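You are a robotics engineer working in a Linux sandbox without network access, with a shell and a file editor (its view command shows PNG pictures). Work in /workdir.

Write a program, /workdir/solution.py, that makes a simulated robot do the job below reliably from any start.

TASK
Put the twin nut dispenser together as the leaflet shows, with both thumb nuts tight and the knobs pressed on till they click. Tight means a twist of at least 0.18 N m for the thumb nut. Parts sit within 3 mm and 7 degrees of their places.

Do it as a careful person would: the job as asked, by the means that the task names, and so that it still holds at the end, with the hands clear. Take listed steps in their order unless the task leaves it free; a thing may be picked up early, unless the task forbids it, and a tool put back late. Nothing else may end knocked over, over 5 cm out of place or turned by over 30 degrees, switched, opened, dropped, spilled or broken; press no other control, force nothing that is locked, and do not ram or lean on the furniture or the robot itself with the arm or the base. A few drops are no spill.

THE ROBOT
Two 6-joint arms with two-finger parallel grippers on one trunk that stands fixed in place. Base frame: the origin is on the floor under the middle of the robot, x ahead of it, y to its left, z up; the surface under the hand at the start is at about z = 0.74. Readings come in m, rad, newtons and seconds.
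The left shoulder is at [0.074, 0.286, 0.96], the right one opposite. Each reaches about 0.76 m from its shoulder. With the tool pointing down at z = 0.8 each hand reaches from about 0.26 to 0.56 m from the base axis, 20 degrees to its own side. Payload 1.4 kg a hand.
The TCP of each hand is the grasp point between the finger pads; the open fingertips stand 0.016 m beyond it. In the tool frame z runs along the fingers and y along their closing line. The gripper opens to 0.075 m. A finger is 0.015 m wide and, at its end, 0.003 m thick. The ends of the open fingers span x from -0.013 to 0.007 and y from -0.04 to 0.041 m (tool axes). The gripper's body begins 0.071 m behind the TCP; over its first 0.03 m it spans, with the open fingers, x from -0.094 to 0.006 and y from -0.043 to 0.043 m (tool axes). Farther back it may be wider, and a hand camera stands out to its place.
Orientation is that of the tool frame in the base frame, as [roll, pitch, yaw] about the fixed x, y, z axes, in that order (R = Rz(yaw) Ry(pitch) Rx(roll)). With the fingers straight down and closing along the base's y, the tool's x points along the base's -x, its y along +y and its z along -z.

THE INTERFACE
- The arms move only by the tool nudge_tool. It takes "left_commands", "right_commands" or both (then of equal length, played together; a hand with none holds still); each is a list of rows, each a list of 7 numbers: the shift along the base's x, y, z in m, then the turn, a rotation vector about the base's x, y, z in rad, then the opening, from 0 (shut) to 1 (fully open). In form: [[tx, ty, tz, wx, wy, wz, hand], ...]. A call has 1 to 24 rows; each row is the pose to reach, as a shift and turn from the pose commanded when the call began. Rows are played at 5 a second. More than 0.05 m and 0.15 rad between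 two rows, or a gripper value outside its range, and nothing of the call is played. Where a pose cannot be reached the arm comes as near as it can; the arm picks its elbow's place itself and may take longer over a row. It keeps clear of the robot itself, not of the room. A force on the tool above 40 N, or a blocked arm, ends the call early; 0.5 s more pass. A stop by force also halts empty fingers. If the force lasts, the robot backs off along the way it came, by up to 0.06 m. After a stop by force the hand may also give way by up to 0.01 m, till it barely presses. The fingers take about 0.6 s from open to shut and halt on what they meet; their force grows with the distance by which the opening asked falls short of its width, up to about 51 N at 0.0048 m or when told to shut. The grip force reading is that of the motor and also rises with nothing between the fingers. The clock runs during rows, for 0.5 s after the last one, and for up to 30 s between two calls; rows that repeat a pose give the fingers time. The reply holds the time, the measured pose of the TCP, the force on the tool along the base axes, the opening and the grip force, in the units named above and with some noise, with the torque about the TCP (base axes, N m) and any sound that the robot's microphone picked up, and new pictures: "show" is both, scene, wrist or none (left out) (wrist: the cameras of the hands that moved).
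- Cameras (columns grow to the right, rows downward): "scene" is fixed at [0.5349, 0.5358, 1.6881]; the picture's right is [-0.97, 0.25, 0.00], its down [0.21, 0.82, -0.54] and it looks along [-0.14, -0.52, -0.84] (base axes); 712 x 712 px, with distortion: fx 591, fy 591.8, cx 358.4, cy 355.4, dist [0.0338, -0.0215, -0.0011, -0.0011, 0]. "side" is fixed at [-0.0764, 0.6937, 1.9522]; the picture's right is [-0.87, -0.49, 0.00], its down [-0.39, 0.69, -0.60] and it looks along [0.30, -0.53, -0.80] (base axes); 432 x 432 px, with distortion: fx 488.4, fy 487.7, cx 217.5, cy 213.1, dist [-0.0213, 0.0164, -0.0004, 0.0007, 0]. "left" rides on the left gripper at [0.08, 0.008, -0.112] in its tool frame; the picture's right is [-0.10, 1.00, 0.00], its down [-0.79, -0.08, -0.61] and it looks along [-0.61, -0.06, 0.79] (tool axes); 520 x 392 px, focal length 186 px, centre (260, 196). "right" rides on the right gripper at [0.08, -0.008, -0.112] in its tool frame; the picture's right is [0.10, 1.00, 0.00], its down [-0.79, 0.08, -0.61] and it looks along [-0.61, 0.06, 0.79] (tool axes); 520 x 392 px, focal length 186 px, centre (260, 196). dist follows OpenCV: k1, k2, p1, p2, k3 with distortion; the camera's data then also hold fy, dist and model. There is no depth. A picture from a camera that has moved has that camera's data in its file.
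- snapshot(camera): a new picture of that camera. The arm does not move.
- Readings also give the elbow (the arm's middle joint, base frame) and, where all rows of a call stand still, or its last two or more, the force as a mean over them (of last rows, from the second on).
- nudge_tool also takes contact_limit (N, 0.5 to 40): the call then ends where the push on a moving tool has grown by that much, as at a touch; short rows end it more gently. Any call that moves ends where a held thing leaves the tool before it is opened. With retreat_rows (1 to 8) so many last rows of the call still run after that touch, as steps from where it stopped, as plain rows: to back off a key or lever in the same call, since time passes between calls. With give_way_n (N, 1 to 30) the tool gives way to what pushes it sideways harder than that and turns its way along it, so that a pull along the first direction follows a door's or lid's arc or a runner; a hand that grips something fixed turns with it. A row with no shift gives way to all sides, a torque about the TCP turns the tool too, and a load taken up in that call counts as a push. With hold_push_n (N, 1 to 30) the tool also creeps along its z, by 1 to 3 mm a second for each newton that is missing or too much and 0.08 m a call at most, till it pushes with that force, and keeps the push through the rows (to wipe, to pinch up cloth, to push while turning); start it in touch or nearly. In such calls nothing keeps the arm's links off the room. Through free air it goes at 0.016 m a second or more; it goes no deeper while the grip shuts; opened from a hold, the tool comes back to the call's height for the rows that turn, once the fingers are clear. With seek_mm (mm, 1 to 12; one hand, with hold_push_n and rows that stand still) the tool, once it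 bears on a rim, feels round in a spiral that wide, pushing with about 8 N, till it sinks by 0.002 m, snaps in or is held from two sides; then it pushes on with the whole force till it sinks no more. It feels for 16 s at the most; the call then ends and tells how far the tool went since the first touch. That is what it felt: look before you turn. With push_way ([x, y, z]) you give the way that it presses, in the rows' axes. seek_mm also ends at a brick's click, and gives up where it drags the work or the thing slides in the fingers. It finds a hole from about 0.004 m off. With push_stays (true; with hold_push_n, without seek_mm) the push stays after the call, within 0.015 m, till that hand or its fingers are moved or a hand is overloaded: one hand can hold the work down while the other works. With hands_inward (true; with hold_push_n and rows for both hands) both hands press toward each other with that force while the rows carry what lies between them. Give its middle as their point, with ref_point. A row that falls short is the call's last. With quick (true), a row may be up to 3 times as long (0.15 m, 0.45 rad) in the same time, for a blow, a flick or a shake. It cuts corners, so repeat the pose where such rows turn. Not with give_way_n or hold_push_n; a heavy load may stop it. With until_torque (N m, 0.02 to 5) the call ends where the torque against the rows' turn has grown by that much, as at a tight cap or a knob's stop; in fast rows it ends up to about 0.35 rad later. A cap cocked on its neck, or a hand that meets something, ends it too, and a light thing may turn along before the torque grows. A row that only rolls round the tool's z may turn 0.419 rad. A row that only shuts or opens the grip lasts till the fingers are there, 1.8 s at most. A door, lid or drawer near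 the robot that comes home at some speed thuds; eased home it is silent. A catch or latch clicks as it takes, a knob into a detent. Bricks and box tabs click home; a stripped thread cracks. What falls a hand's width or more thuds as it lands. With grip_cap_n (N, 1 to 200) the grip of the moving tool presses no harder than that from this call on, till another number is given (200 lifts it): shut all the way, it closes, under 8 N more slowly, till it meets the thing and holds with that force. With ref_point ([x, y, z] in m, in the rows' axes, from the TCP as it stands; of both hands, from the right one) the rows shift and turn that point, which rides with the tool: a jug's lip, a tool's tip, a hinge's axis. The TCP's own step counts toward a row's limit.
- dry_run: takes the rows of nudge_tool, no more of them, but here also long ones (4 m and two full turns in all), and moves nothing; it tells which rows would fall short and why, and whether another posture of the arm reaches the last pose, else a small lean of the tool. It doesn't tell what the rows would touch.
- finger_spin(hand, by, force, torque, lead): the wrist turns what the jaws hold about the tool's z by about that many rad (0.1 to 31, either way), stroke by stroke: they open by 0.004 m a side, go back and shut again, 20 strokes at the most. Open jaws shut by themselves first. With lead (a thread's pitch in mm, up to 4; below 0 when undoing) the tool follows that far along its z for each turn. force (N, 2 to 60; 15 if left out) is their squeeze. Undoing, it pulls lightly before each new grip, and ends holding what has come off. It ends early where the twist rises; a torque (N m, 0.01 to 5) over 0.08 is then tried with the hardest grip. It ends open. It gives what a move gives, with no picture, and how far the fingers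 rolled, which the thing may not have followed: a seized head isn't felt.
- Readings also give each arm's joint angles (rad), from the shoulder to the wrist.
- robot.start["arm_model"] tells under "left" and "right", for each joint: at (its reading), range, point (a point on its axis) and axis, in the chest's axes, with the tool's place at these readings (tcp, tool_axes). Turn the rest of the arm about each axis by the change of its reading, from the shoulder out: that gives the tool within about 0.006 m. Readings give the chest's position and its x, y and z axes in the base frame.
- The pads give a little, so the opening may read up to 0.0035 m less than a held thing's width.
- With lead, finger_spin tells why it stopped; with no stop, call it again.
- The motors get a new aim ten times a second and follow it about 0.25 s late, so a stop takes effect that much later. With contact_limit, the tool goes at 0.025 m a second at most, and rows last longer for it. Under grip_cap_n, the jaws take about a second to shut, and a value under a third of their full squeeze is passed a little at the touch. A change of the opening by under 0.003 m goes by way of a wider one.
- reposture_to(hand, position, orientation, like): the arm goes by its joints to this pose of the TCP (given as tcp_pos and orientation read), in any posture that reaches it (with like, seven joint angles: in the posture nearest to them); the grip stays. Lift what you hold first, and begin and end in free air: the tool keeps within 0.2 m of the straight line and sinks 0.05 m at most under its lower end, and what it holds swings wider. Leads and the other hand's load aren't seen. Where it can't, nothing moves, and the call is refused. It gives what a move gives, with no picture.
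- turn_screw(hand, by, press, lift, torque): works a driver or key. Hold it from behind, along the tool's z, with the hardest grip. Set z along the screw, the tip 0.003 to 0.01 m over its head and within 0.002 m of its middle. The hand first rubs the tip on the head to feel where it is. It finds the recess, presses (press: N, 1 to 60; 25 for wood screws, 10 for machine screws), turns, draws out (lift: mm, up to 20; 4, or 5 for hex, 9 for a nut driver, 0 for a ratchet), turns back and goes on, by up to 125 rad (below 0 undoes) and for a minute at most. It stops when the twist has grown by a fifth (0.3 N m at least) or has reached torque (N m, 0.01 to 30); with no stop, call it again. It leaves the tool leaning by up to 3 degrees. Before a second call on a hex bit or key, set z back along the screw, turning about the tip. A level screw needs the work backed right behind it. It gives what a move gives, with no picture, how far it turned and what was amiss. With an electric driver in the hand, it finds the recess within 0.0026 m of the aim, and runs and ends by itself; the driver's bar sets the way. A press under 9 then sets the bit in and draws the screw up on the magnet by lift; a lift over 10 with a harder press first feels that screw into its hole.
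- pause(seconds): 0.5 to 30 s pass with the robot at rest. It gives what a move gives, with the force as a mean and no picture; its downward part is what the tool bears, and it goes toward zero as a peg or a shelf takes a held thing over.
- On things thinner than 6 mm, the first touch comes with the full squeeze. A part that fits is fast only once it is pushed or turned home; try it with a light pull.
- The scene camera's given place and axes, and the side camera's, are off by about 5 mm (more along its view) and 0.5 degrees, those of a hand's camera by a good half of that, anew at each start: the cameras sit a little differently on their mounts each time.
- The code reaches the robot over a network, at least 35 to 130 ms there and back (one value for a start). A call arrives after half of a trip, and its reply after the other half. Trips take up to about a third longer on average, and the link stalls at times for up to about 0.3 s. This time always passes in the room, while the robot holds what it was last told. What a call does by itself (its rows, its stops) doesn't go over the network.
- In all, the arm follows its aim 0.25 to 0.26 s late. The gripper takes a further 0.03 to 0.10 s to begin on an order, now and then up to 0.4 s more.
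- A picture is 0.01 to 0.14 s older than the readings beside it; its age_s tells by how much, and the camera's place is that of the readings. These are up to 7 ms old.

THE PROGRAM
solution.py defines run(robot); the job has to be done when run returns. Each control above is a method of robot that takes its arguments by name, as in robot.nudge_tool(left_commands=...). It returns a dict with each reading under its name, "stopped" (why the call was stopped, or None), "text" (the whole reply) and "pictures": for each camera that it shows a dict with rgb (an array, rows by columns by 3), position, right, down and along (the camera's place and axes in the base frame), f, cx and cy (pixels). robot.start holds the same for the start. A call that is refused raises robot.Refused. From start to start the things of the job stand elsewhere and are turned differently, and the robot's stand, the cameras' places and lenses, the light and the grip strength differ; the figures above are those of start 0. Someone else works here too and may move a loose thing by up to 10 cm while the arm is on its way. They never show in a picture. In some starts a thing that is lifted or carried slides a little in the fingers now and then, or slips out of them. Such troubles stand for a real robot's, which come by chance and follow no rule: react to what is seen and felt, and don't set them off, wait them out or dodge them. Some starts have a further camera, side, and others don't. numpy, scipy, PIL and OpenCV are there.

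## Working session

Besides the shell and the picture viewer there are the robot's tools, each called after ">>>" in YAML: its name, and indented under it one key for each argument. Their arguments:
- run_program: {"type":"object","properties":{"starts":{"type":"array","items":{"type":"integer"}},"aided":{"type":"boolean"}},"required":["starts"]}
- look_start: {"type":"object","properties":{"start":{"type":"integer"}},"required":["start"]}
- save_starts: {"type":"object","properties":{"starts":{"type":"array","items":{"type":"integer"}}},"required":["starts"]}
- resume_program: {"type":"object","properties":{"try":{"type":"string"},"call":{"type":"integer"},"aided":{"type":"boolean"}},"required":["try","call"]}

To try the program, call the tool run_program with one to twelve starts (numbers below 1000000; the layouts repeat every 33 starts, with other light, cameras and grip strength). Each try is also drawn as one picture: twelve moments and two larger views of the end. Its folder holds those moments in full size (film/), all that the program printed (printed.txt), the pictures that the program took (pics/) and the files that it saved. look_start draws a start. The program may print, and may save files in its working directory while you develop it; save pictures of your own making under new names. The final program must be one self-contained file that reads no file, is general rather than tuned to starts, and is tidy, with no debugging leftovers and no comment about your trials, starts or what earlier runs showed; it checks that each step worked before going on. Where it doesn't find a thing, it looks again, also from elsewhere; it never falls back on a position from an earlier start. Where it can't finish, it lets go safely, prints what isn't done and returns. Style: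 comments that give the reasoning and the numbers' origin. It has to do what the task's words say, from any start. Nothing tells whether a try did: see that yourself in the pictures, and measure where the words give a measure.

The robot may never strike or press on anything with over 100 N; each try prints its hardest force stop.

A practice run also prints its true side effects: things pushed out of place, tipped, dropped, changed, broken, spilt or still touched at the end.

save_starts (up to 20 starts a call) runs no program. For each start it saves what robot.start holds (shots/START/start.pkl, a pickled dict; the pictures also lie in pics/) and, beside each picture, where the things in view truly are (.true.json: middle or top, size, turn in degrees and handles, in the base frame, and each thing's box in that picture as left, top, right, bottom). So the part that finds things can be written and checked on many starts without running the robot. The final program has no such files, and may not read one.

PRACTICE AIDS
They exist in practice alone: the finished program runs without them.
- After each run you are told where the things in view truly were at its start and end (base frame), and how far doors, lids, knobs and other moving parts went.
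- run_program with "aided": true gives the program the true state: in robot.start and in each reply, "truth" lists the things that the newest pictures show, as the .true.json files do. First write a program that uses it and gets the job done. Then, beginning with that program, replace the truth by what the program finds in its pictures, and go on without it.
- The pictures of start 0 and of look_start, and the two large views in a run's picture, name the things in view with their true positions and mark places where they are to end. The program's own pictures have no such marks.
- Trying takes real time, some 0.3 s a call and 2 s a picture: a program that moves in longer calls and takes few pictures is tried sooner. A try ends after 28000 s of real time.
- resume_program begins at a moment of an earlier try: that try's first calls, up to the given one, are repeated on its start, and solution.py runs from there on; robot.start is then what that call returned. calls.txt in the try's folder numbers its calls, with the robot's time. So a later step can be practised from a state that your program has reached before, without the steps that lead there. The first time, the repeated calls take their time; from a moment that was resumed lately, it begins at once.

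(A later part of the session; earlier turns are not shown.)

```bash
cd /workdir; cat src/35_search.py src/40_world.py src/50_plan.py
```

```text
# ------------------------------------------------------------------ finding parts

def colours(view, kind, pose, others):
    """The share of a part's visible surface that has its colour in the picture, and the share that is visible."""
    local = apply(inverse(view.T) @ pose, kind.specks + 0.08 * (kind.middle - kind.specks))
    pixels = view.pixels(local)
    pixels = pixels[view.inside(pixels) & (local[:, 2] > 0.01)]
    _, _, stuff, owner = cast(view, [(kind.mesh, pose), *others, *view.blockers], pixels)
    if CLEAR in kind.speck_stuff:
        stuff[owner < 0], owner[owner < 0] = CLEAR, 0
    shown = (owner == 0) & (stuff != VAGUE)
    looks = [view.looks[s][v, u] for s, (u, v) in zip(stuff[shown], np.rint(pixels[shown]).astype(int))]
    return np.mean(looks) if looks else 0, shown.sum() / len(local)


def apron(kind, rest):
    """Points of the table just round a part that lies so, and the outward direction at each."""
    foot = cv2.convexHull((apply(rest, kind.mesh.points)[:, :2] / MM).astype(np.float32))[:, 0] * MM
    foot = np.vstack([foot, foot[0]])
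    way = np.r_[0, np.cumsum(np.linalg.norm(np.diff(foot, axis=0), axis=1))]
    points = np.array([np.interp(np.arange(24) / 24 * way[-1], way, column) for column in foot.T]).T
    out = (np.roll(points, -1, 0) - np.roll(points, 1, 0))[:, ::-1] * (1, -1)
    out /= np.linalg.norm(out, axis=1, keepdims=True)
    return np.c_[points + 0.009 * out, np.zeros(24)], np.c_[out, np.zeros(24)]


class Search:
    """Looks for a part in what the known shapes leave of a view: first by colours, all over the table,
    then by edges at the likeliest places."""

    HIDDEN = 0.35

    def __init__(self, view, table, known):
        self.view, self.known = view, []
        self.looks = np.zeros((YELLOW + 1, *view.size[::-1]), np.float16)
        for stuff, look in view.looks.items():
            self.looks[stuff] = look
        self.pixels = np.mgrid[1:view.size[1]:3, 1:view.size[0]:3][::-1].transpose(1, 2, 0)
        x, y, _ = view.at_height(self.pixels.reshape(-1, 2), TABLE).T
        self.hide((x < table[0]) | (x > table[1]) | (y < table[2]) | (y > table[3]), (BLACK, WHITE, METAL, CLEAR))
        self.explain(view.blockers)
        self.known = []
        self.explain(known)

    def hide(self, mask, materials):
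        """Makes these of the grid's pixels count neither for nor against a guess."""
        mask = np.pad(np.kron(mask.reshape(self.pixels.shape[:2]), np.ones((3, 3), np.uint8)), (0, 2))
        mask = cv2.dilate(mask[:self.view.size[1], :self.view.size[0]], np.ones((3, 3))) > 0
        for stuff in materials:
            self.looks[stuff, mask] = self.HIDDEN

    def explain(self, shapes):
        self.known += shapes
        stuff = np.concatenate([cast(self.view, shapes, part, None)[2] for part in np.array_split(self.pixels.reshape(-1, 2), 8)])
        self.hide((stuff != NOTHING) & (stuff != CLEAR), self.view.looks)
        self.hide(stuff == CLEAR, (WHITE, METAL, CLEAR, WOOD))

    def look(self, points, stuff):
        local = apply(inverse(self.view.T), points).astype(np.float32)
        pixels = np.rint(self.view.pixels(local))
        inside = self.view.inside(pixels, 0) & (local[..., 2] > 0.01)
        u, v = np.moveaxis(np.where(inside[..., None], pixels, 0).astype(int), -1, 0)
        return np.where(inside, self.looks[stuff, v, u], self.HIDDEN)

    def guesses(self, kind, rest, yaws, region):
        """Poses on the table that put the part on its colours and wood before it, with their scores."""
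        step = np.clip(kind.radius / 22, 0.004, 0.007)
        cells = np.mgrid[region[0]:region[1]:step, region[2]:region[3]:step, TABLE:1][..., 0].transpose(1, 2, 0)
        rest = shifted(rest, -apply(rest, kind.specks).mean(0) * (1, 1, 0))
        specks, (table, outward) = apply(rest, kind.specks), apron(kind, rest)
        coloured = self.look(cells + specks.mean(0), np.bincount(kind.speck_stuff).argmax()) > 0.5
        cells = cells[cv2.dilate(np.uint8(coloured), np.ones((2 * int(0.5 * kind.radius / step) + 1,) * 2)) > 0]
        found = []
        for turn in hinge(2, yaws) if len(cells) else ():
            near = cells[self.look(cells[:, None] + apply(turn, specks[:8]), kind.speck_stuff[:8]).mean(1) > 0.3]
            round_it = near[:, None] + apply(turn, table)
            facing = ((self.view.T[:3, 3] - round_it) * apply(turn, outward)).sum(2) > -0.02
            score = (0.65 * self.look(near[:, None] + apply(turn, specks), kind.speck_stuff).mean(1)
                     + 0.35 * (self.look(round_it, WOOD) * facing).sum(1) / np.maximum(facing.sum(1), 1))
            for _ in range(4):
                if len(score) and score.max() > 0.42:
                    found.append((score.max(), shifted(turn @ rest, near[score.argmax()])))
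                    score[np.linalg.norm(near - near[score.argmax()], axis=1) < 0.6 * kind.radius] = 0
        return found

    def check(self, kind, pose):
        """Moves a guess onto the picture's edges. Gives how well it fits there, from 0 to 1, and that pose."""
        view = self.view
        turn = np.clip(0.5 / kind.radius, 5, 8) if kind.period or pose[2, 2] < 0.9 else 0
        sd = spread((4, 4, 0), 0) if kind is LEAFLET else spread(np.array([1, 1, 0]) * (4 + 50 * kind.radius), (0, 0, turn))
        for sigmas in (6, 4, 2.5)[kind.radius < 0.08:], (1.5,):
            outline, pivot = Outline(view, kind.mesh, pose, self.known), apply(pose, kind.middle)
            if outline.length[outline.plain].sum() < 20:
                return 0, pose
            step = anneal(lambda s, sigma: outline.rate(view, s, pivot, sigma), np.diag(sd ** 2), sigmas, 96)
            pose, sd = frame(pivot) @ stepped(step) @ shifted(pose, -pivot), sd / 3
        outline.update(view, pose)
        colour, visible = colours(view, kind, pose, self.known)
        return outline.support(view) * ramp(colour, 0.1, 0.6) * ramp(visible, 0.1, 0.6), pose

    def find(self, kind, region, rests=None, yaws=None, most=8):
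        """How well the likeliest pose of a part fits, and that pose."""
        guesses = []
        for rest in rests or [frame(kind.rest * EZ)]:
            period = kind.period if abs(rest[2, 2]) > 0.9 else 2 * np.pi
            step = min(15 * DEG, 0.02 / kind.radius)
            guesses += self.guesses(kind, rest, np.arange(0, period or step, step) if yaws is None else yaws, region)
        tried, found = [], [(0, None)]
        for score, pose in sorted(guesses, key=lambda guess: -guess[0]):
            specks = apply(pose, kind.specks[:12])
            if len(tried) < most and all(np.linalg.norm(specks[:, None] - other, axis=2).min(1).max() > 0.25 * kind.radius
                                         or norm(specks.mean(0) - other[:12].mean(0)) > 0.5 * kind.radius for other in tried):
                tried.append(apply(pose, kind.specks))
                quality, pose = self.check(kind, pose)
                found.append((quality * ramp(score, 0.2, 0.8), pose))
        return max(found, key=lambda entry: entry[0])


# ------------------------------------------------------------------ the robot's picture of the room

# Large things first: what they explain of a picture is not mistaken for a smaller one.
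KIT = [STAND, LEAFLET, PLATE, RED_LID, GREEN_LID, HOUSING, HOUSING, WHEEL, WHEEL, HOPPER, HOPPER, RACK, CUP, CUP,
       KNOB, KNOB, NUT, NUT]
# These face the robot, to within so many degrees.
FACING = {LEAFLET: 0, STAND: 49, RACK: 49}
# These are modelled only well enough to keep clear of them.
SCENERY = LEAFLET, RACK


class World:
    LOST, SURE = 0.22, 0.62

    def __init__(self, start):
        self.belief = Belief()
        self.arms = {name: self.belief.add(Arm(name, start), Arm.PRIOR) for name in ("left", "right")}
        for arm in self.arms.values():
            self.drift(arm, np.inf)
        self.cameras, self.woods, self.table = {}, {}, None
        self.kit = [self.belief.add(Body(kind, np.eye(4)), np.zeros(6)) for kind in KIT]
        self.stand, self.rack = self.of(STAND)[0], self.of(RACK)[0]
        for kind, x in (GREEN_TICKET, -43), (RED_TICKET, 43):
            self.kit.append(self.belief.add(Body(kind, at(x, 0, 8), self.rack), spread((3, 1, 0.3), (2, 0.2, 1.5))))

    @property
    def bodies(self):
        """Those whose place is known."""
        return [body for body in self.kit if body.root().trust]

    def of(self, kind):
        return [body for body in self.kit if body.kind is kind]

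    def missing(self, trust=0):
        return [body for body in self.kit if not body.parent and body.trust <= trust]

    def drift(self, arm, way):
        """After the tool has gone this way (m), less is known of its wobble."""
        kept = np.exp(-way / 0.15)
        slot = slice(arm.slot.start + 15, arm.slot.stop)
        P = self.belief.P
        P[slot] *= kept
        P[:, slot] *= kept
        P[slot, slot] += np.diag(Arm.WOBBLE ** 2 * (1 - kept ** 2))
        arm.errors[15:] *= kept

    def read(self, reply):
        for arm in self.arms.values():
            before = arm.told
            arm.read(reply)
            step = difference(arm.told, before)
            self.drift(arm, norm(step[:3]) + 0.2 * norm(step[3:]))

    def view(self, name, picture):
        view, arm = View(picture), self.arms.get(name)
        if name not in self.cameras:
            # How far the cameras sit from their told places is given with the robot's description.
            mount = Node(inverse(arm.told) @ view.T, arm) if arm else Node(view.T)
            self.cameras[name] = self.belief.add(mount, spread(2.7, 0.3) if arm else spread((5, 5, 9), 0.5))
        view.camera = self.cameras[name]
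        view.T = view.camera.pose()
        view.blockers = [TRUNK_SHAPE] + [shape for other in self.arms.values() for shape in other.shapes(other is arm)]
        wood = view.wood_colour()
        if wood is not None:
            self.woods[name] = wood
        view.classify(self.woods.get(name, np.array([165, 153, 122])))
        return view

    def absorb(self, name, picture, fingers=False):
        """Fits the bodies to a picture. Gives the view, and how well it bears out each body that it should show."""
        view = self.view(name, picture)
        shown = [body for body in self.bodies if self.in_view(view, body)]
        fitted, blockers = [body for body in shown if body.kind not in SCENERY], view.blockers
        if fingers:
            meshes = [kind.mesh for kind in FINGERS]
            view.blockers = [s for s in blockers if s[0] not in meshes or norm(s[1][:3, 3] - view.T[:3, 3]) > 0.17]
            fitted += self.arms[name].fingers()
        support = Fit(self.belief, view, fitted, [body for body in shown if body not in fitted]).support
        view.blockers, seen, weight = blockers, {}, {}
        for body in [body for body in shown if body in support]:
            colour, visible = colours(view, body.kind, body.pose(), [b.shape() for b in shown if b is not body])
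            if visible > 0.25:
                seen[body], weight[body] = support[body] * ramp(colour, 0.1, 0.45), 0.6 * ramp(visible, 0.3, 0.8)
        # A picture that fits nothing may be at fault itself.
        if any(quality > Fit.GOOD and body.root() is not view.camera.root() for body, quality in seen.items()):
            for body in seen:
                judged = self.rack if body.parent is self.rack else body
                if judged.trust and not judged.parent:
                    judged.trust += weight[body] * (seen[body] - judged.trust)
                    judged.trust *= judged.trust > self.LOST
        return view, seen

    @staticmethod
    def in_view(view, body):
        local = apply(inverse(view.T), body.middle())
        size = view.f * body.kind.radius / max(local[2], 0.02)
        return local[2] > -body.kind.radius and size > 6 and view.inside(view.pixels(local), -1.5 * size - 15)

    def with_load(self, body):
        """One shape for a body and all that it carries."""
        parts = [(b.kind, inverse(body.pose()) @ b.pose()) for b in self.kit if b.root() is body]
        if len(parts) == 1:
            return body.kind
        return Kind(body.kind.name, [placed(solid, frame(T[:3, 3] / MM, T[:3, :3])) for kind, T in parts for solid in kind.solids])

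    def discover(self, view, least):
        """Places the missing bodies that fit the view at least so well, and doubtful ones that fit better elsewhere."""
        if self.table is None:
            self.table = view.table()
        search, found = None, []
        for body in self.missing(self.SURE):
            if body is not self.stand and not self.stand.trust:
                break
            search = search or Search(view, self.table, [b.shape() for b in self.bodies])
            kind, region, limit = self.with_load(body), self.table.copy(), FACING.get(body.kind)
            yaws = None if limit is None else (np.arange(-limit, limit + 1, 7) - 90) * DEG
            x, y = self.stand.pose()[:2, 3]
            if body.trust and body.kind in (STAND, LEAFLET):
                continue
            if kind is LEAFLET:
                # It stands behind the stand. Its white is that of the wall, so only the wood round it places it.
                quality, pose = Search(view, (-9, 9, -9, 9), search.known).find(
                    kind, (x + 0.06, x + 0.25, y - 0.25, y + 0.25), yaws=yaws, most=1)
            else:
                # Farther along the table lies somebody else's work.
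                region[2:] = np.clip(region[2:], y - 0.7, y + 0.7) if self.stand.trust else region[2:]
                quality, pose = search.find(kind, region, yaws=yaws)
            # These three have colours and sizes that nothing else has.
            quality = np.sqrt(quality) if body.kind in FACING else quality
            if quality > max(least, body.trust + 0.2):
                body.local, body.trust = pose, quality
                found.append(body)
                self.belief.forget(body, spread((12, 12, 0.2), (0.1, 0.1, 6 if kind.period else 0)))
                search.explain([(kind.mesh, pose)])
        fitted = [body for body in self.bodies if body.root() in found and body.kind not in SCENERY]
        if fitted:
            Fit(self.belief, view, fitted, [body for body in self.bodies if body not in fitted])


# ------------------------------------------------------------------ keeping clear

def skin(kind):
    """Points all over a part's boxes, 30 mm apart at the most."""
    return np.vstack([np.stack(np.meshgrid(*[np.linspace(a, b, 2 + int((b - a) / 0.03)) for a, b in box]), -1)
                      .reshape(-1, 3) for box in kind.boxes])


class Room:
    """All that one arm has to keep clear of: the table, the robot, and the bodies but for those left out."""

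    def __init__(self, world, arm, without=(), extra=(), other_arm=True):
        self.arm = arm
        placed_kinds = [(b.kind, b.pose()) for b in world.bodies if b not in without and b.root() is not arm]
        boxes = [(T @ frame(box.mean(1)), np.diff(box)[:, 0] / 2, kind.period == 0)
                 for kind, T in [*placed_kinds, *extra] for box in kind.boxes]
        self.poses, self.halves, self.round = (np.array(x) for x in zip(*boxes))
        self.other = next(a.balls(a.q, a.width) for a in world.arms.values() if a is not arm) if other_arm else None

    def distance(self, points):
        """Distance of each point (last axis x, y, z) from the nearest body or the table."""
        flat = points.reshape(-1, 3)
        least = flat[:, 2] - TABLE
        for T, half, is_round in zip(self.poses, self.halves, self.round):
            extent = abs(T[:3, :3]) @ half + 0.09
            near = np.flatnonzero(np.all(abs(flat - T[:3, 3]) < extent, axis=1))
            if len(near):
                local = (flat[near] - T[:3, 3]) @ T[:3, :3]
                gap = abs(local) - half
                if is_round:
                    gap = np.c_[np.hypot(local[:, 0], local[:, 1]) - half[0], gap[:, 2]]
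                outside = np.linalg.norm(np.maximum(gap, 0), axis=1) + np.minimum(gap.max(1), 0)
                least[near] = np.minimum(least[near], outside)
        return least.reshape(points.shape[:-1])

    def clearance(self, q, width, load=None):
        """Free room round the arm at each of the readings q. load is a held part's kind and pose in the tool.
        The fingers are placed more exactly than the rest, which counts as thicker."""
        centres, radii = self.arm.balls(q, width)
        hand = len(BALLS[1])
        centres, radii = centres[:, hand:], radii[hand:] + 5 * MM * (radii[hand:] > 11.9 * MM)
        if load:
            points = apply(self.arm.tool(q) @ load[1], skin(load[0]))
            centres, radii = np.concatenate([centres, points], 1), np.r_[radii, np.zeros(points.shape[1])]
        free = self.distance(centres)
        for box in TRUNK.reshape(-1, 3, 2) * MM:
            gap = np.maximum(abs(centres - box.mean(1)) - np.diff(box)[:, 0] / 2, 0)
            free = np.minimum(free, np.linalg.norm(gap, axis=2) - 0.01)
        free = (free - radii).min(1)
        if self.other:
            spots, sizes = (x[self.other[1] > 0.011] for x in self.other)
            squares = (centres ** 2).sum(2)[..., None] - 2 * centres @ spots.T + (spots ** 2).sum(1)
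            free = np.minimum(free, (np.sqrt(np.maximum(squares, 0)) - sizes - radii[:, None]).min((1, 2)) - 0.015)
        return free


def strain(q, spare):
    """A cost that grows as an arm nears its full reach or a joint's end, and is infinite beyond."""
    margin = np.minimum(q - LIMITS[:, 0], LIMITS[:, 1] - q).min(-1)
    cost = 1.5 * ramp(spare, 0.05, 0.008) ** 2 + ramp(margin, 0.3, 0.06) ** 2 + 0.08 * q[..., 5] ** 2
    return np.where((spare > 0.008) & (margin > 0.06) & (abs(q[..., 0]) < 1.9), cost + 0.1 * (q[..., 4] - 1.57) ** 2, np.inf)


def posture_cost(room, poses, shifts, width):
    """The cost of working at each of the tool poses and at these shifts from them."""
    q, spare = room.arm.solve(np.array([shifted(poses, shift) for shift in shifts]))
    cost = strain(q, spare).max(0)
    fit = np.flatnonzero(np.isfinite(cost))
    if len(fit):
        free = room.clearance(q[:, fit].reshape(-1, 6), width).reshape(len(shifts), -1)
        # The fingertips may come near the table, so the poses are judged a little higher up.
        free = free.min(0)
        cost[fit] += np.where(free > 0.5 * MM, 1.5 * ramp(free, 8 * MM, 0) ** 2, np.inf)
    return cost


def between(a, b, step=0.06):
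    return np.linspace(a, b, 2 + int(abs(b - a).max() / step))


def route(room, start, goal, width, load=None):
    """Readings to pass on the way from start to goal: the shortest of some detours that keeps 25 mm clear,
    or as much as the two ends allow. Also gives by how much it falls short of that."""
    arm = room.arm

    def exits(q):
        T = arm.tool(q)
        back = T[:3, 2]
        shifts = [d * way for d in (0.04, 0.09, 0.16) for way in (EZ, -back, (EZ - back) * 0.7, -back * (1, 1, 0))]
        near, spare = arm.solve(np.array([shifted(T, shift) for shift in shifts]))
        raised = [q - (0, a, 0, 0, 0, 0) for a in (0.12, 0.25, 0.45)]
        folded = [np.r_[q[0], a, b, c, np.pi / 2, q[5] * k] for a, b, c in ((-0.2, 1.75, 1.1), (-0.6, 2.2, 1.0)) for k in (1, 0)]
        return [q, *near[np.isfinite(strain(near, spare))], *raised, *folded]

    ends = arm.tool(np.array([start, goal]))[:, :3, 3]
    given = room.clearance(np.array([start, goal]), width, load)

    def shortfall(a, b):
        q = between(a, b)
        away = np.linalg.norm(arm.tool(q)[:, None, :3, 3] - ends, axis=2)
        needed = np.minimum(0.025, (given - 2 * MM + 0.2 * away).min(1))
        return max((needed - room.clearance(q, width, load)).max(), 0)

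    def length(a, b):
        return np.max(abs(b - a) * (1.5, 1.5, 1.2, 1, 1, 1)) + 0.2 * norm(b - a)

    outs = [(q, shortfall(start, q)) for q in exits(start)]
    ins = [(q, shortfall(q, goal)) for q in exits(goal)]
    ways = sorted(((length(start, a) + length(a, b) + length(b, goal) + 300 * max(lack_a, lack_b), i, j)
                   for i, (a, lack_a) in enumerate(outs) for j, (b, lack_b) in enumerate(ins)))
    best = np.inf, None, None
    for cost, i, j in ways:
        if cost >= best[0]:
            break
        lack = shortfall(outs[i][0], ins[j][0])
        if cost + 300 * lack < best[0]:
            best = cost + 300 * lack, [outs[i][0], ins[j][0], goal], max(lack, outs[i][1], ins[j][1])
    return best[1:]


# ------------------------------------------------------------------ grips

class Grip:
    """A way to hold a part: the fingers close to width round the point (x, y), with their tips at height tip
    (mm, the part's axes). The tool leans by tilt toward yaw, which is across the closing line."""

    def __init__(self, tip, width, tilt, yaw=90, x=0, y=0, gap=10, cost=0.0):
        lean = tilt * DEG
        below = 9 * np.cos(lean) + (7.4 if tilt > 0 else 3) * abs(np.sin(lean))
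        # The middle of the fingertip's pad is 7 mm beyond the TCP.
        self.T = at(x, y, tip + below) @ hinge(2, yaw * DEG) @ hinge(1, -lean) @ DOWN @ at(1, 0, -7)
        self.width, self.opening = width * MM, min((width + 2 * gap) * MM, OPEN)
        self.tilt, self.cost = tilt, cost + ((tilt - 12) / 45) ** 2


def leaning(first, last, **how):
    return [Grip(tilt=tilt, **how) for tilt in range(first, last + 1, 6)]


LID_GRIPS = leaning(-6, 66, tip=13.5, width=34) + leaning(-6, 66, tip=13.5, width=12, yaw=0)
TICKET_GRIPS = leaning(0, 66, tip=24, width=54)
GRIPS = {
    CUP: leaning(-6, 60, tip=27, width=54),
    # With a finger in each square hole, the plate hangs in balance and the camera sees both studs.
    PLATE: leaning(-6, 54, tip=2, width=62.4),
    NUT: leaning(0, 54, tip=3.5, width=25.4),
    HOUSING: leaning(-6, 66, tip=44, width=58)
    + [g for x in (-16, 16) for g in leaning(-6, 66, tip=44, width=48, yaw=0, x=x, cost=1)],
    # By the two upper vanes: the lower ones leave the fingers no room in the housing.
    WHEEL: leaning(-6, 54, tip=7, width=21.7, gap=8) + leaning(-6, 54, tip=7, width=21.7, gap=8, yaw=-90),
    KNOB: leaning(-30, 54, tip=3.5, width=29.4),
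    HOPPER: leaning(-6, 78, tip=88, width=55.3, yaw=0)
    + leaning(-6, 66, tip=88, width=2.5, x=41.5, gap=12, cost=0.5) + leaning(-6, 66, tip=88, width=2.5, x=-41.5, gap=12, cost=0.5),
    RED_LID: LID_GRIPS, GREEN_LID: LID_GRIPS, RED_TICKET: TICKET_GRIPS, GREEN_TICKET: TICKET_GRIPS}


def likenesses(kind):
    """The turns about its z that leave a part as it was."""
    return hinge(2, np.arange(0, 2 * np.pi - 0.01, kind.period or 15 * DEG))


def grip_costs(room, kind, pose, shifts, grips, release=False):
    """For each grip, the cost of holding a part that stands at this pose, and the best of its like poses."""
    poses = pose @ likenesses(kind)
    costs = np.full((len(grips), len(poses)), np.inf)
    widths = np.array([min(g.opening, g.width + 0.012) if release else g.opening for g in grips])
    for width in set(widths):
        rows = np.flatnonzero(widths == width)
        tools = np.array([poses @ grips[k].T for k in rows])
        costs[rows] = posture_cost(room, tools.reshape(-1, 4, 4), shifts, width).reshape(len(rows), -1)
    return costs.min(1), poses[costs.argmin(1)]
```

```bash
cd /workdir; cat src/60_motion.py src/70_hands.py; cat dev/core.py dev/harness.py dev/ex.py solution.py; sed -n 68,90p src/30_vision.py
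```

```text
# ------------------------------------------------------------------ moving

# A shake that dies away leaves each joint at its command, whatever its friction. Elbow against
# shoulder and wrist, so that the tool itself moves little.
SHAKE = np.repeat([1.5, -1.35, 1.2, -1.05, 0.9, -0.7], 2)[:, None] * BAND * (1, 1, -1, 1, 1, 1)


def row_lengths(arm, q, shift, turn):
    """The tool's steps between readings q, in rows that may shift and turn by so much."""
    tools = links(arm.side, q)[5]
    shifts = np.linalg.norm(np.diff(tools[:, :3, 3], axis=0), axis=1)
    turns = Rotation.from_matrix(tools[1:, :3, :3] @ tools[:-1, :3, :3].transpose(0, 2, 1)).magnitude()
    return np.maximum(shifts / shift, turns / turn)


class Trouble(Exception):
    """A step did not work out."""


class Mover:
    """Moves the arms through readings, and keeps the world's picture up to date."""

    def __init__(self, robot, world):
        self.robot, self.world = robot, world
        self.reply = robot.start

    def call(self, name, **arguments):
        self.reply = getattr(self.robot, name)(**arguments)
        self.world.read(self.reply)
        return self.reply

    def picture(self, camera):
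        return self.robot.snapshot(camera=camera)["pictures"][camera]

    @staticmethod
    def rows(arm, commands, openings):
        tools = links(arm.side, np.vstack([arm.command, *commands]))[5]
        steps = np.array([difference(T, tools[0]) for T in tools])
        for before, step in zip(steps, steps[1:]):
            # Past half a turn, the rotation vector has to grow on instead of flipping over.
            if before[3:] @ step[3:] < -4:
                step[3:] *= 1 - 2 * np.pi / norm(step[3:])
        return np.c_[steps[1:], np.clip(np.broadcast_to(openings, len(commands)) / OPEN, 0, 1)]

    def play(self, arm, commands, openings=None, show="none", **options):
        """Plays joint commands, in as many calls as they need. Gives the last reply."""
        scale = 3 if options.get("quick") else 1
        openings = np.broadcast_to(arm.opening if openings is None else openings, len(commands))
        commands = np.vstack([arm.command, *commands])
        parts = np.ceil(row_lengths(arm, commands, 0.048 * scale, 0.146 * scale) + 1e-9).astype(int)
        commands = np.vstack([np.linspace(a, b, n + 1)[1:] for a, b, n in zip(commands, commands[1:], parts)])
        openings = np.repeat(openings, parts)
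        while len(commands):
            rows = self.rows(arm, commands[:24], openings[:24])
            # Rotation vectors lie the farther apart the longer they are.
            long = np.linalg.norm(np.diff(rows[:, 3:6], axis=0), axis=1) > 0.149 * scale
            count = long.argmax() + 1 if long.any() else len(rows)
            if 8 < count < len(commands) < count + 3:
                count -= 3
            self.call("nudge_tool", **{arm.name + "_commands": rows[:count].tolist()},
                      show=show if count == len(commands) else "none", **options)
            arm.command, arm.opening = commands[count - 1], openings[count - 1]
            commands, openings = commands[count:], openings[count:]
            if self.reply["stopped"]:
                self.resume(arm)
                break
        return self.reply

    def resume(self, arm):
        """A stop makes the measured pose the commanded one."""
        arm.command = arm.q.copy()

    @staticmethod
    def paced(arm, stations, speed):
        """Readings row by row along straight lines between the stations; speed is a share of the most allowed."""
        fine = np.vstack([between(a, b, 0.02) for a, b in zip(stations, stations[1:])])
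        steps = np.maximum(row_lengths(arm, fine, 0.036, 0.105), abs(np.diff(fine, axis=0)).max(1) / 0.16)
        time = np.r_[0, np.cumsum(steps / speed + 1e-9)]
        # The first and the last row are the shorter, to ease the arm in and out.
        count = int(np.ceil(time[-1] + (time[-1] > 1.5)))
        weights = np.ones(count)
        weights[[0, -1]] = 0.5 if count > 2 else 1
        ticks = np.cumsum(weights) / weights.sum() * time[-1]
        return np.array([np.interp(ticks, time, joint) for joint in fine.T]).T

    @staticmethod
    def led(arm, path):
        """Commands for a path of readings: each joint's leads by its friction, in the way that it has to go."""
        commands, place = [], arm.q.copy()
        for q in path:
            moving = abs(q - place) > 1.5e-3
            commands.append(np.where(moving, q + np.sign(q - place) * arm.band, place) + arm.sag)
            place = np.where(moving, q, place)
        return commands

    def follow(self, arm, stations, speed=1.0, hold=1, **options):
        path = self.paced(arm, [arm.q, *stations], speed)
        commands = self.led(arm, path)
        before = np.vstack([arm.q, *path])[-2]
        reply = self.play(arm, commands + commands[-1:] * hold, **options)
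        if not reply["stopped"]:
            self.learn(arm, np.sign(path[-1] - before) * (abs(path[-1] - before) > 4e-3))
        return reply

    @staticmethod
    def learn(arm, ways, known=None):
        """A joint that came to rest going one way shows its sag plus or minus its friction."""
        for j in np.flatnonzero(ways if known is None else known):
            h = np.array([1, ways[j]])
            P = arm.doubt[j] + np.diag([(0.12 * BAND[j]) ** 2, (0.08 * BAND[j]) ** 2])
            gain = P @ h / (h @ P @ h + 2.5e-3 ** 2)
            miss = np.clip(arm.command[j] - arm.q[j] - arm.sag[j] - ways[j] * arm.band[j], -BAND[j], BAND[j])
            arm.sag[j] += gain[0] * miss
            arm.band[j] = np.clip(arm.band[j] + gain[1] * miss, 0.5 * BAND[j], 1.8 * BAND[j])
            arm.doubt[j] = P - np.outer(gain, h @ P)

    def line(self, arm, goal, speed=0.4, **options):
        """Takes the tool straight to a true pose."""
        start = arm.pose()
        step = difference(goal, start)
        poses = np.array([nudged(start, step * t) for t in np.linspace(0, 1, 6)[1:]])
        return self.follow(arm, arm.solve(poses)[0], speed, **options)

    def settle(self, arm, goal, **options):
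        """Brings the tool exactly to a true pose nearby."""
        q = arm.solve(goal)[0]
        way = self.paced(arm, [arm.q, q], 0.5)[:-1] + arm.sag
        reply = self.play(arm, [*way, *(q + arm.sag + SHAKE * arm.band / BAND), q + arm.sag], **options)
        if not reply["stopped"]:
            self.learn(arm, np.zeros(6), known=np.ones(6))
        return reply

    def travel(self, arm, goal, opening=None, **options):
        """Takes the tool to a true pose, round all that stands in the way."""
        load = (arm.held.kind, arm.held.local) if arm.held else None
        width = max(arm.width, opening or 0)
        stations, lack = route(Room(self.world, arm), arm.q, arm.solve(goal)[0], width, load)
        if lack > 0.012:
            raise Trouble("no free way for the %s arm" % arm.name)
        return self.follow(arm, stations, openings=opening, **options)

    def fingers(self, arm, opening, **options):
        return self.play(arm, [arm.command], opening, **options)


# ------------------------------------------------------------------ taking and placing parts

def polar(arm, azimuth, radius, height, tilt):
    """A tool pose in front of an arm's foot; the azimuth (degrees) counts away from the other arm."""
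    return (frame(arm.foot * (1, 1, 0)) @ hinge(2, -arm.side * azimuth * DEG) @ frame((radius, 0, height))
            @ hinge(1, -tilt * DEG) @ DOWN)


SURVEY = [(-45, 0.30, 1.0, 20), (-20, 0.42, 1.0, 35), (0, 0.24, 0.98, 5), (25, 0.42, 1.0, 35), (60, 0.30, 1.0, 20)]
PARK = 35, 0.2, 1.05, 10


class Seat:
    """Where a part belongs on its parent, and how far it travels there after it could first touch."""

    def __init__(self, parent, local, entry):
        self.parent, self.local, self.entry = parent, local, entry * MM

    def pose(self):
        return self.parent.pose() @ self.local


class Hands(Mover):
    def look(self, camera, chosen=None, **options):
        """Takes in the last reply's picture from this camera, or else a new one."""
        picture = self.reply.get("pictures", {}).pop(camera, None) or self.picture(camera)
        self.view, support = self.world.absorb(camera, picture, chosen, **options)
        return support

    def both(self, goals, **options):
        """Takes the two arms straight to their goals, high over the table."""
        arms = list(self.world.arms.values())
        ends = [angles(arm.side, goal)[0] for arm, goal in zip(arms, goals)]
        count = max(len(self.paced(arm, [arm.q, q], 1)) for arm, q in zip(arms, ends)) + 1
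        commands = [self.led(arm, np.linspace(arm.q, q, count + 1)[1:]) for arm, q in zip(arms, ends)]
        self.call("nudge_tool", **options, **{arm.name + "_commands": self.rows(arm, rows + rows[-1:], OPEN).tolist()
                                              for arm, rows in zip(arms, commands)})
        for arm, rows in zip(arms, commands):
            arm.command, arm.opening = rows[-1], OPEN

    def use(self, arm):
        """Gets the other arm out of the way."""
        other = next(a for a in self.world.arms.values() if a is not arm)
        if norm(other.pose()[:3, 3] - polar(other, *PARK)[:3, 3]) > 0.05:
            self.travel(other, polar(other, *PARK), hold=0)

    def reach(self, arm, goal, across=2 * MM, along=1.5 * MM, tries=3, axis=EZ):
        """Takes the tool straight to a pose, and corrects what friction has left."""
        for _ in range(tries):
            self.line(arm, goal, hold=0)
            miss = difference(goal, arm.pose())[:3]
            if norm(np.cross(miss, axis)) < across and abs(miss @ axis) < along:
                break

    def hold(self, arm, body, grip, force):
        """Shuts the fingers on a part, which squares itself to them."""
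        self.fingers(arm, 0, grip_cap_n=force, show="wrist")
        belief = self.world.belief
        belief.attach(body, arm)
        arm.held = body
        in_tool = body.local[:3, :3]
        slot = body.slot
        free = np.kron(np.eye(2), in_tool.T) @ np.diag(spread((1, 5, 0.3), (4, 1, 8)))
        belief.P[slot, slot] += free @ free.T
        miss = difference(inverse(grip.T), body.local)
        H = np.zeros_like(belief.P)
        rows = np.kron(np.eye(2), in_tool)[[1, 3, 5]] / spread(0.8, 1.0)[[1, 3, 5], None]
        H[slot, slot] = rows.T @ rows
        belief.P = belief.narrowed(H)
        belief.correct(belief.P[:, slot] @ rows.T @ (miss / spread(0.8, 1.0))[[1, 3, 5]])

    def pick(self, arm, body, grip, pose, force=25):
        body.local = inverse(body.parent.pose()) @ pose if body.parent else pose
        self.use(arm)
        over = max(body.kind.mesh.high[2] - apply(grip.T, (0, 0, 0.016))[2], 0) + 0.022
        self.travel(arm, shifted(body.pose() @ grip.T, over * EZ), grip.opening, show="wrist")
        self.look(arm.name)
        self.reach(arm, body.pose() @ grip.T)
        self.hold(arm, body, grip, force)
        self.look(arm.name)
        self.line(arm, shifted(arm.pose(), 0.03 * EZ), hold=0)

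    def aim(self, arm, seat, height):
        """The tool's pose that holds its part this far out of the seat."""
        return seat.pose() @ frame(height * EZ) @ inverse(arm.held.local)

    def offset(self, arm, seat):
        """Where the held part is, seen from its seat."""
        return step_of(inverse(seat.pose()) @ arm.held.pose())

    def align(self, arm, seat, gap=4 * MM):
        self.travel(arm, self.aim(arm, seat, seat.entry + 0.018), show="wrist")
        self.world.belief.loosen(arm.held, spread(0.7, 1))
        self.look(arm.name)
        for _ in range(2):
            self.reach(arm, self.aim(arm, seat, seat.entry + gap), 1.0 * MM, 2.5 * MM, 5, seat.pose()[:3, 2])
            self.look(arm.name)
            if norm(self.offset(arm, seat)[:2]) < 1.3 * MM:
                break

    def release(self, arm, seat, grip, away=EZ):
        body = arm.held
        self.fingers(arm, min(grip.opening, grip.width + 0.012))
        arm.held = None
        body.parent, body.local = seat.parent, seat.local
        self.world.belief.forget(body, spread(1.2, 1.5))
        self.line(arm, shifted(arm.pose(), 0.045 * away), show="wrist")
        return self.look(arm.name)

    def choose(self, body, seat, grips=None):
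        """The arm and grip that best take this part to its seat, with the like poses at both ends."""
        grips = grips or GRIPS[body.kind]
        best = np.inf,
        for arm in self.world.arms.values():
            room = Room(self.world, arm, [body], other_arm=False)
            taking, here = grip_costs(room, body.kind, body.pose(), [0 * EZ, 0.035 * EZ], grips)
            placing, there = grip_costs(room, body.kind, seat.pose(), [0 * EZ, (seat.entry + 0.018) * seat.pose()[:3, 2]], grips, True)
            total = taking + placing + [g.cost for g in grips]
            k = total.argmin()
            if total[k] < best[0]:
                best = total[k], arm, grips[k], here[k], there[k]
        return best
import sys,glob,os; os.environ['OPENBLAS_NUM_THREADS']=os.environ['OMP_NUM_THREADS']='1'; import cv2; cv2.setNumThreads(1); sys.path.insert(0,'/workdir/dev')
for _f in sorted(glob.glob('/workdir/src/*.py')): exec(compile(open(_f).read(),_f,'exec'))
from view import grid,up,log
from truth import truth
from mont import load
import pickle,time
np.set_printoptions(precision=3,suppress=True,linewidth=170)
KIND={'dispenser stand':STAND,'bridge plate':PLATE,'catch cup':CUP,'wheel housing':HOUSING,'paddle wheel':WHEEL,'hopper':HOPPER,'red hopper lid':RED_LID,'green hopper lid':GREEN_LID,'red price ticket':RED_TICKET,'green price ticket':GREEN_TICKET,'thumb nut':NUT,'wheel knob':KNOB}
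def true_bodies(T):
    out=[]
    for t in T:
        k=KIND[t['name']]; x,y,z=t['centre']; yaw=t['yaw']*DEG
        if k is STAND and yaw>0: yaw-=np.pi
        out.append((k,planar(x,y,TABLE+k.rest+.008*('ticket' in k.name),yaw)@frame(-k.middle*[1,1,0])))
    return out
def draw(view,bodies,k=2,box=None,gam=.6,txt=None,sup={}):
    im=up(view.rgb,k,gam); S=[b.shape() for b in bodies]
    for i,b in enumerate(bodies):
        o=Outline(view,*S[i],S[:i]+S[i+1:],spacing=2)
        c=(255,0,255) if sup.get(b,1)>=Fit.GOOD else (255,0,0)
        for p in o.pixel: cv2.circle(im,tuple(np.round(((p+.5)*k-.5)*4).astype(int)),3,c,-1,shift=2)
        if b in sup and len(o.pixel): cv2.putText(im,'%.2f'%sup[b],tuple((o.pixel.min(0)*k).astype(int)),0,.45,(0,0,255),1)
    if box is not None: im=im[max(0,int(box[1]*k)):int(box[3]*k),max(0,int(box[0]*k)):int(box[2]*k)]
    im=im.copy()
    if txt is not None: cv2.putText(im,str(txt),(5,22),0,.7,(255,255,0),2)
    return im
import sys; sys.path.insert(0,'/workdir/dev')
import core, copyreg, traceback
from core import *
def _kind(n): return getattr(core,n)
KN={id(v):k for k,v in vars(core).items() if isinstance(v,Kind)}
copyreg.pickle(Kind,lambda k:(_kind,(KN[id(k)],)) if id(k) in KN else (copyreg._reconstructor,(Kind,object,None),k.__dict__))
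def pack(r):
    r=dict(r)
    if r.get('pictures'): r['pictures']={c:{**p,'rgb':cv2.imencode('.png',np.ascontiguousarray(p['rgb']))[1]} for c,p in r['pictures'].items()}
    return r
def unpack(r):
    r=dict(r)
    if r.get('pictures'): r['pictures']={c:{**p,'rgb':cv2.imdecode(p['rgb'],1)} for c,p in r['pictures'].items()}
    return r
class Logged:
    def __init__(s,robot): s.r=robot; s.start=robot.start; s.Refused=robot.Refused; s.n=0; s.f=open('calls.pkl','wb'); s.truth={}; s.t=0; s.note('start',{},robot.start)
    def note(s,name,k,r):
        pickle.dump((s.n,name,k,pack(r)),s.f); s.f.flush()
        if 'time_s' in r: s.last=r; s.t=r['time_s']; s.nl=s.n
        if r.get('truth'): s.truth=r['truth']
        if r.get('stopped'): print('  STOP',s.n,r['stopped'])
        for l in r.get('text','').split('\n'):
            if 'sound' in l or 'heard' in l or 'click' in l: print('  ',s.n,l)
    def __getattr__(s,name):
        def f(**k):
            t0=time.time(); r=getattr(s.r,name)(**k); r['wall']=time.time()-t0; s.n+=1; s.note(name,k,r); return r
        return f
def folder(run):
    a,_,b=str(run).partition('_'); return glob.glob(f'/workdir/runs/{int(a):03d}_'+(f'start{b}' if b else '*'))[0]
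def calls(run):
    f=open(folder(run)+'/calls.pkl','rb'); out={}
    try:
        while 1: n,name,k,r=pickle.load(f); out[n if name!='start' else -1]=(name,k,r)
    except EOFError: return out
def key(r): return '%.1f_%.4f_%.4f'%(r['time_s'],r['left_tcp_pos'][0],r['right_tcp_pos'][0])
def checkpoint(job,name=''):
    d={k:v for k,v in vars(job).items() if k not in('robot','view','reply')}
    pickle.dump((job.robot.nl,d),open('ck_%s_%03d.pkl'%(key(job.robot.last),job.robot.nl),'wb')); print('== checkpoint',name,'call',job.robot.nl,'t',job.robot.t)
def restore(job,robot):
    val=lambda k:np.array(list(map(float,k.split('_')[:3])))*[.01,1,1]
    f=min(sorted(glob.glob('/workdir/runs/*/ck_*.pkl'))[::-1],key=lambda f:norm(val(f.split('ck_')[1])-val(key(robot.start)))); print('restore',f,key(robot.start))
    robot.n,d=pickle.load(open(f,'rb')); vars(job).update(d); job.reply=dict(robot.start,pictures={}); job.robot=robot; job.world.read(robot.start)
def things(robot):
    t=robot.truth
    return t['things'] if isinstance(t,dict) else t
def ckpt(run,n):
    return pickle.load(open(glob.glob(folder(run)+f'/ck_*_{n:03d}.pkl')[0],'rb'))[1]
from harness import *
U=np.array([1e3]*3+[1/DEG]*3)
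class X(Hands):
    def look(s,camera,chosen=None,**o):
        sup=super().look(camera,chosen,**o)
        cv2.imwrite('v%03d_%s.jpg'%(s.robot.n,camera),draw(s.view,s.world.bodies,2,txt=s.robot.n,sup=sup)[...,::-1])
        pickle.dump((s.robot.n,camera,s.view.T,s.view.blockers and [(a.name,a.q,a.width,a.errors) for a in s.world.arms.values()],[(b.kind.name,b.pose(),b.slot.start,sup.get(b)) for b in s.world.bodies]),open('looks.pkl','ab'))
        bad=[b.kind.name for b,x in sup.items() if x<Fit.GOOD and (b.kind is STAND or b.parent)]
        if bad: print('  look',s.robot.n,'poor:',bad)
        if getattr(s,'seat',None) and camera in s.world.arms and s.world.arms[camera].held: s.report(s.world.arms[camera])
        return sup
    def true(s,b):
        c=[t for t in things(s.robot) if KIND.get(t['name']) is b.kind and norm(np.array(t['centre'])-b.middle())<.03]
        return c[0] if c else None
    def report(s,arm,txt=''):
        b=arm.held; o=s.offset(arm,s.seat); t,ts=s.true(b),s.true(s.stand); msg=''
        if t and ts:
            TS=true_bodies([ts])[0][1]; e=apply(inverse(s.stand.pose()),b.middle())-apply(inverse(TS),t['centre'])
            msg=' est-true %s tilt %s'%((e*1e3).round(1),t['tilt'])
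        print('  ',s.robot.n,txt,b.kind.name,'off',(o*U).round(1),msg)
        if t and ts and getattr(s,'aid',0) and norm(e)>1.2*MM:
            b.local=shifted(b.local,-b.parent.pose()[:3,:3].T@s.stand.pose()[:3,:3]@e*.8)
    def of(s,kind): return sorted([b for b in s.world.bodies if b.kind is kind],key=lambda b:-b.pose()[1,3])
def begin(robot,st=None):
    robot=Logged(robot); j=X(robot,World(robot.start))
    if robot.start['time_s']>0: restore(j,robot); return j
    w=j.world
    for k,T in true_bodies(truth(st)): w.add(k,T,spread((3,3,.2),(.1,.1,3)))
    j.stand=j.of(STAND)[0]
    for c in('scene','left','right'): j.look(c,fingers=c in w.arms)
    L,R=w.arms.values()
    for i in range(5):
        j.both([polar(L,*SURVEY[i]),polar(R,*SURVEY[4-i])],show='wrist')
        for c in w.arms: j.look(c,fingers=True)
    checkpoint(j,'survey'); return j
def fetch(j,b,seat,grips=None,force=25):
    c,arm,g,here,there=j.choose(b,seat,grips); print(b.kind.name,arm.name,'tilt',g.tilt,'w',g.width,'cost %.1f'%c)
    seat.local=inverse(seat.parent.pose())@there; j.seat=None
    j.pick(arm,b,g,here,force); print('   width',arm.width,'force',j.reply[arm.name+'_grasp_force'],'in hand',(difference(b.local,inverse(g.T))*U).round(1))
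    j.seat=seat; j.grip=g; j.arm=arm
    j.align(arm,seat); return arm,g
def lower(j,h,speed=.15,**k):
    j.line(j.arm,j.aim(j.arm,j.seat,h),speed,show='wrist',**k); print('   force',j.reply[j.arm.name+'_wrist_force']); j.look(j.arm.name)

def fine(j,arm,goal,tol=1.0*MM,tries=5,point=None):
    for i in range(tries):
        j.line(arm,goal,hold=0); e=difference(goal,arm.pose()); print('     fine',(e*U).round(1))
        if norm(e[:2])<tol and abs(e[2])<2*MM: break
def state(j,arm,txt=''):
    r=j.reply; n=arm.name
    print('  ',j.robot.n,txt,'t',r['time_s'],'wall %.1f'%r.get('wall',0),'F',r[n+'_wrist_force'],'M',r[n+'_moment'],'w',r[n+'_width'],'g',r[n+'_grasp_force'],'lag',((arm.command-arm.q)*1e3).round().astype(int))
def tr(j,b):
    t=j.true(b); return t and (t['centre'],t['yaw'],t['tilt'])
def sweep(j,arm,nut_pose,grips,most=14):
    room=Room(j.world,arm,[j.nut],other_arm=False); best=(0,)
    yaws=-np.arange(48)*15*DEG
    for g in grips:
        poses=nut_pose@hinge(2,yaws)@g.T
        c=posture_cost(room,poses,[0*EZ],g.opening); q=arm.solve(poses)[0]
        ok=(c<2.5); smooth=np.r_[abs(np.diff(q,axis=0)).max(1)<.5,False]
        for i in range(24):
            k=i
            while ok[i] and smooth[k] and ok[k+1] and k-i<most: k+=1
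            v=k-i-g.tilt/12
            if v>best[0]: best=v,g,yaws[i],yaws[k]
    return best

def which(robot):
    T=robot.start['truth']; T=T['things'] if isinstance(T,dict) else T
    return max(range(33),key=lambda s:sum(any(t['name']==u['name'] and norm(np.array(t['centre'])-u['centre'])<.002 for u in truth(s)) for t in T))
import sys; sys.path.insert(0,'/workdir/dev')
from ex import *
def run(robot):
    st=which(robot); robot=Logged(robot); j=X(robot,World(robot.start)); L,R=A=list(j.world.arms.values())
    j.both([polar(L,-20,.5,.95,30),polar(R,-10,.42,.95,20)])
    def go(d,n=1,hold=0):
        rows={}
        for a in A:
            c=[a.command+d*(k+1)/n for k in range(n)]; c+=c[-1:]*hold; rows[a.name+'_commands']=j.rows(a,c,OPEN).tolist(); a.command=c[-1]
        j.call('nudge_tool',**rows)
    D=np.array([1,1,1,-1,1,1.])*1e-3
    if st==0:
        for s,n in (1,2),(-1,2),(1,8),(-1,8):
            go(s*D*80,n)
            for k in range(4): go(0*D)
            go(0*D,1,12)
    if st==2:
        go(D*60,4)
        for k in range(14): go(D*3)
        for k in range(26): go(-D*4)
    if st==3:
        go(D*60,4)
        for k in range(14): go(D*10)
        for k in range(20): go(-D*10)
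    if st==9:
        go(D*60,4)
        for s in (1,1,1,-1,-1,-1,1,1,-1,-1,1,-1,1,-1,1,-1): go(s*D*60,3,2)
                 GREEN: ramp(a, -0.2, -0.45) * ramp(b, 0.2, 0.05), BLUE: ramp(a, -0.2, -0.35) * ramp(b, 0.32, 0.48),
                 YELLOW: ramp(abs(a + 0.03), 0.25, 0.12) * ramp(b, -0.2, -0.45)}
        plain = 1 - np.minimum(sum(looks.values()), 1)
        grey = ramp(b - a, 0.08, 0.22)
        looks[BLACK] = plain * ramp(light + 0.5 * (1 - grey), -0.2, -0.65)
        looks[WHITE] = looks[METAL] = looks[CLEAR] = plain * grey * ramp(light, -1.1, -0.7)
        looks[WOOD] = plain * (1 - grey) * ramp(light, -1.4, -1.0)
        self.looks = looks

    def nearness(self, sigma):
        """For eight directions, how near each pixel is to an edge that runs that way,
        less what the clutter around it would give by chance."""
        if self.distances is None:
            smooth = cv2.GaussianBlur(self.tone, (0, 0), 0.6)
            grey = smooth.mean(2, keepdims=True)
            channels = np.concatenate([grey, 1.4 * (smooth - grey)], axis=2)
            gx, gy = (cv2.Sobel(channels, cv2.CV_32F, *order) for order in ((1, 0), (0, 1)))
            xx, yy, xy = (np.einsum("ijk,ijk->ij", u, v) for u, v in ((gx, gx), (gy, gy), (gx, gy)))
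            angle, size = 0.5 * np.arctan2(2 * xy, xx - yy), np.sqrt(xx + yy)
            edges = cv2.Canny((size * np.cos(angle)).astype(np.int16), (size * np.sin(angle)).astype(np.int16),
                              30, 50, L2gradient=True) > 0
            self.distances = []
            for k in range(8):
```

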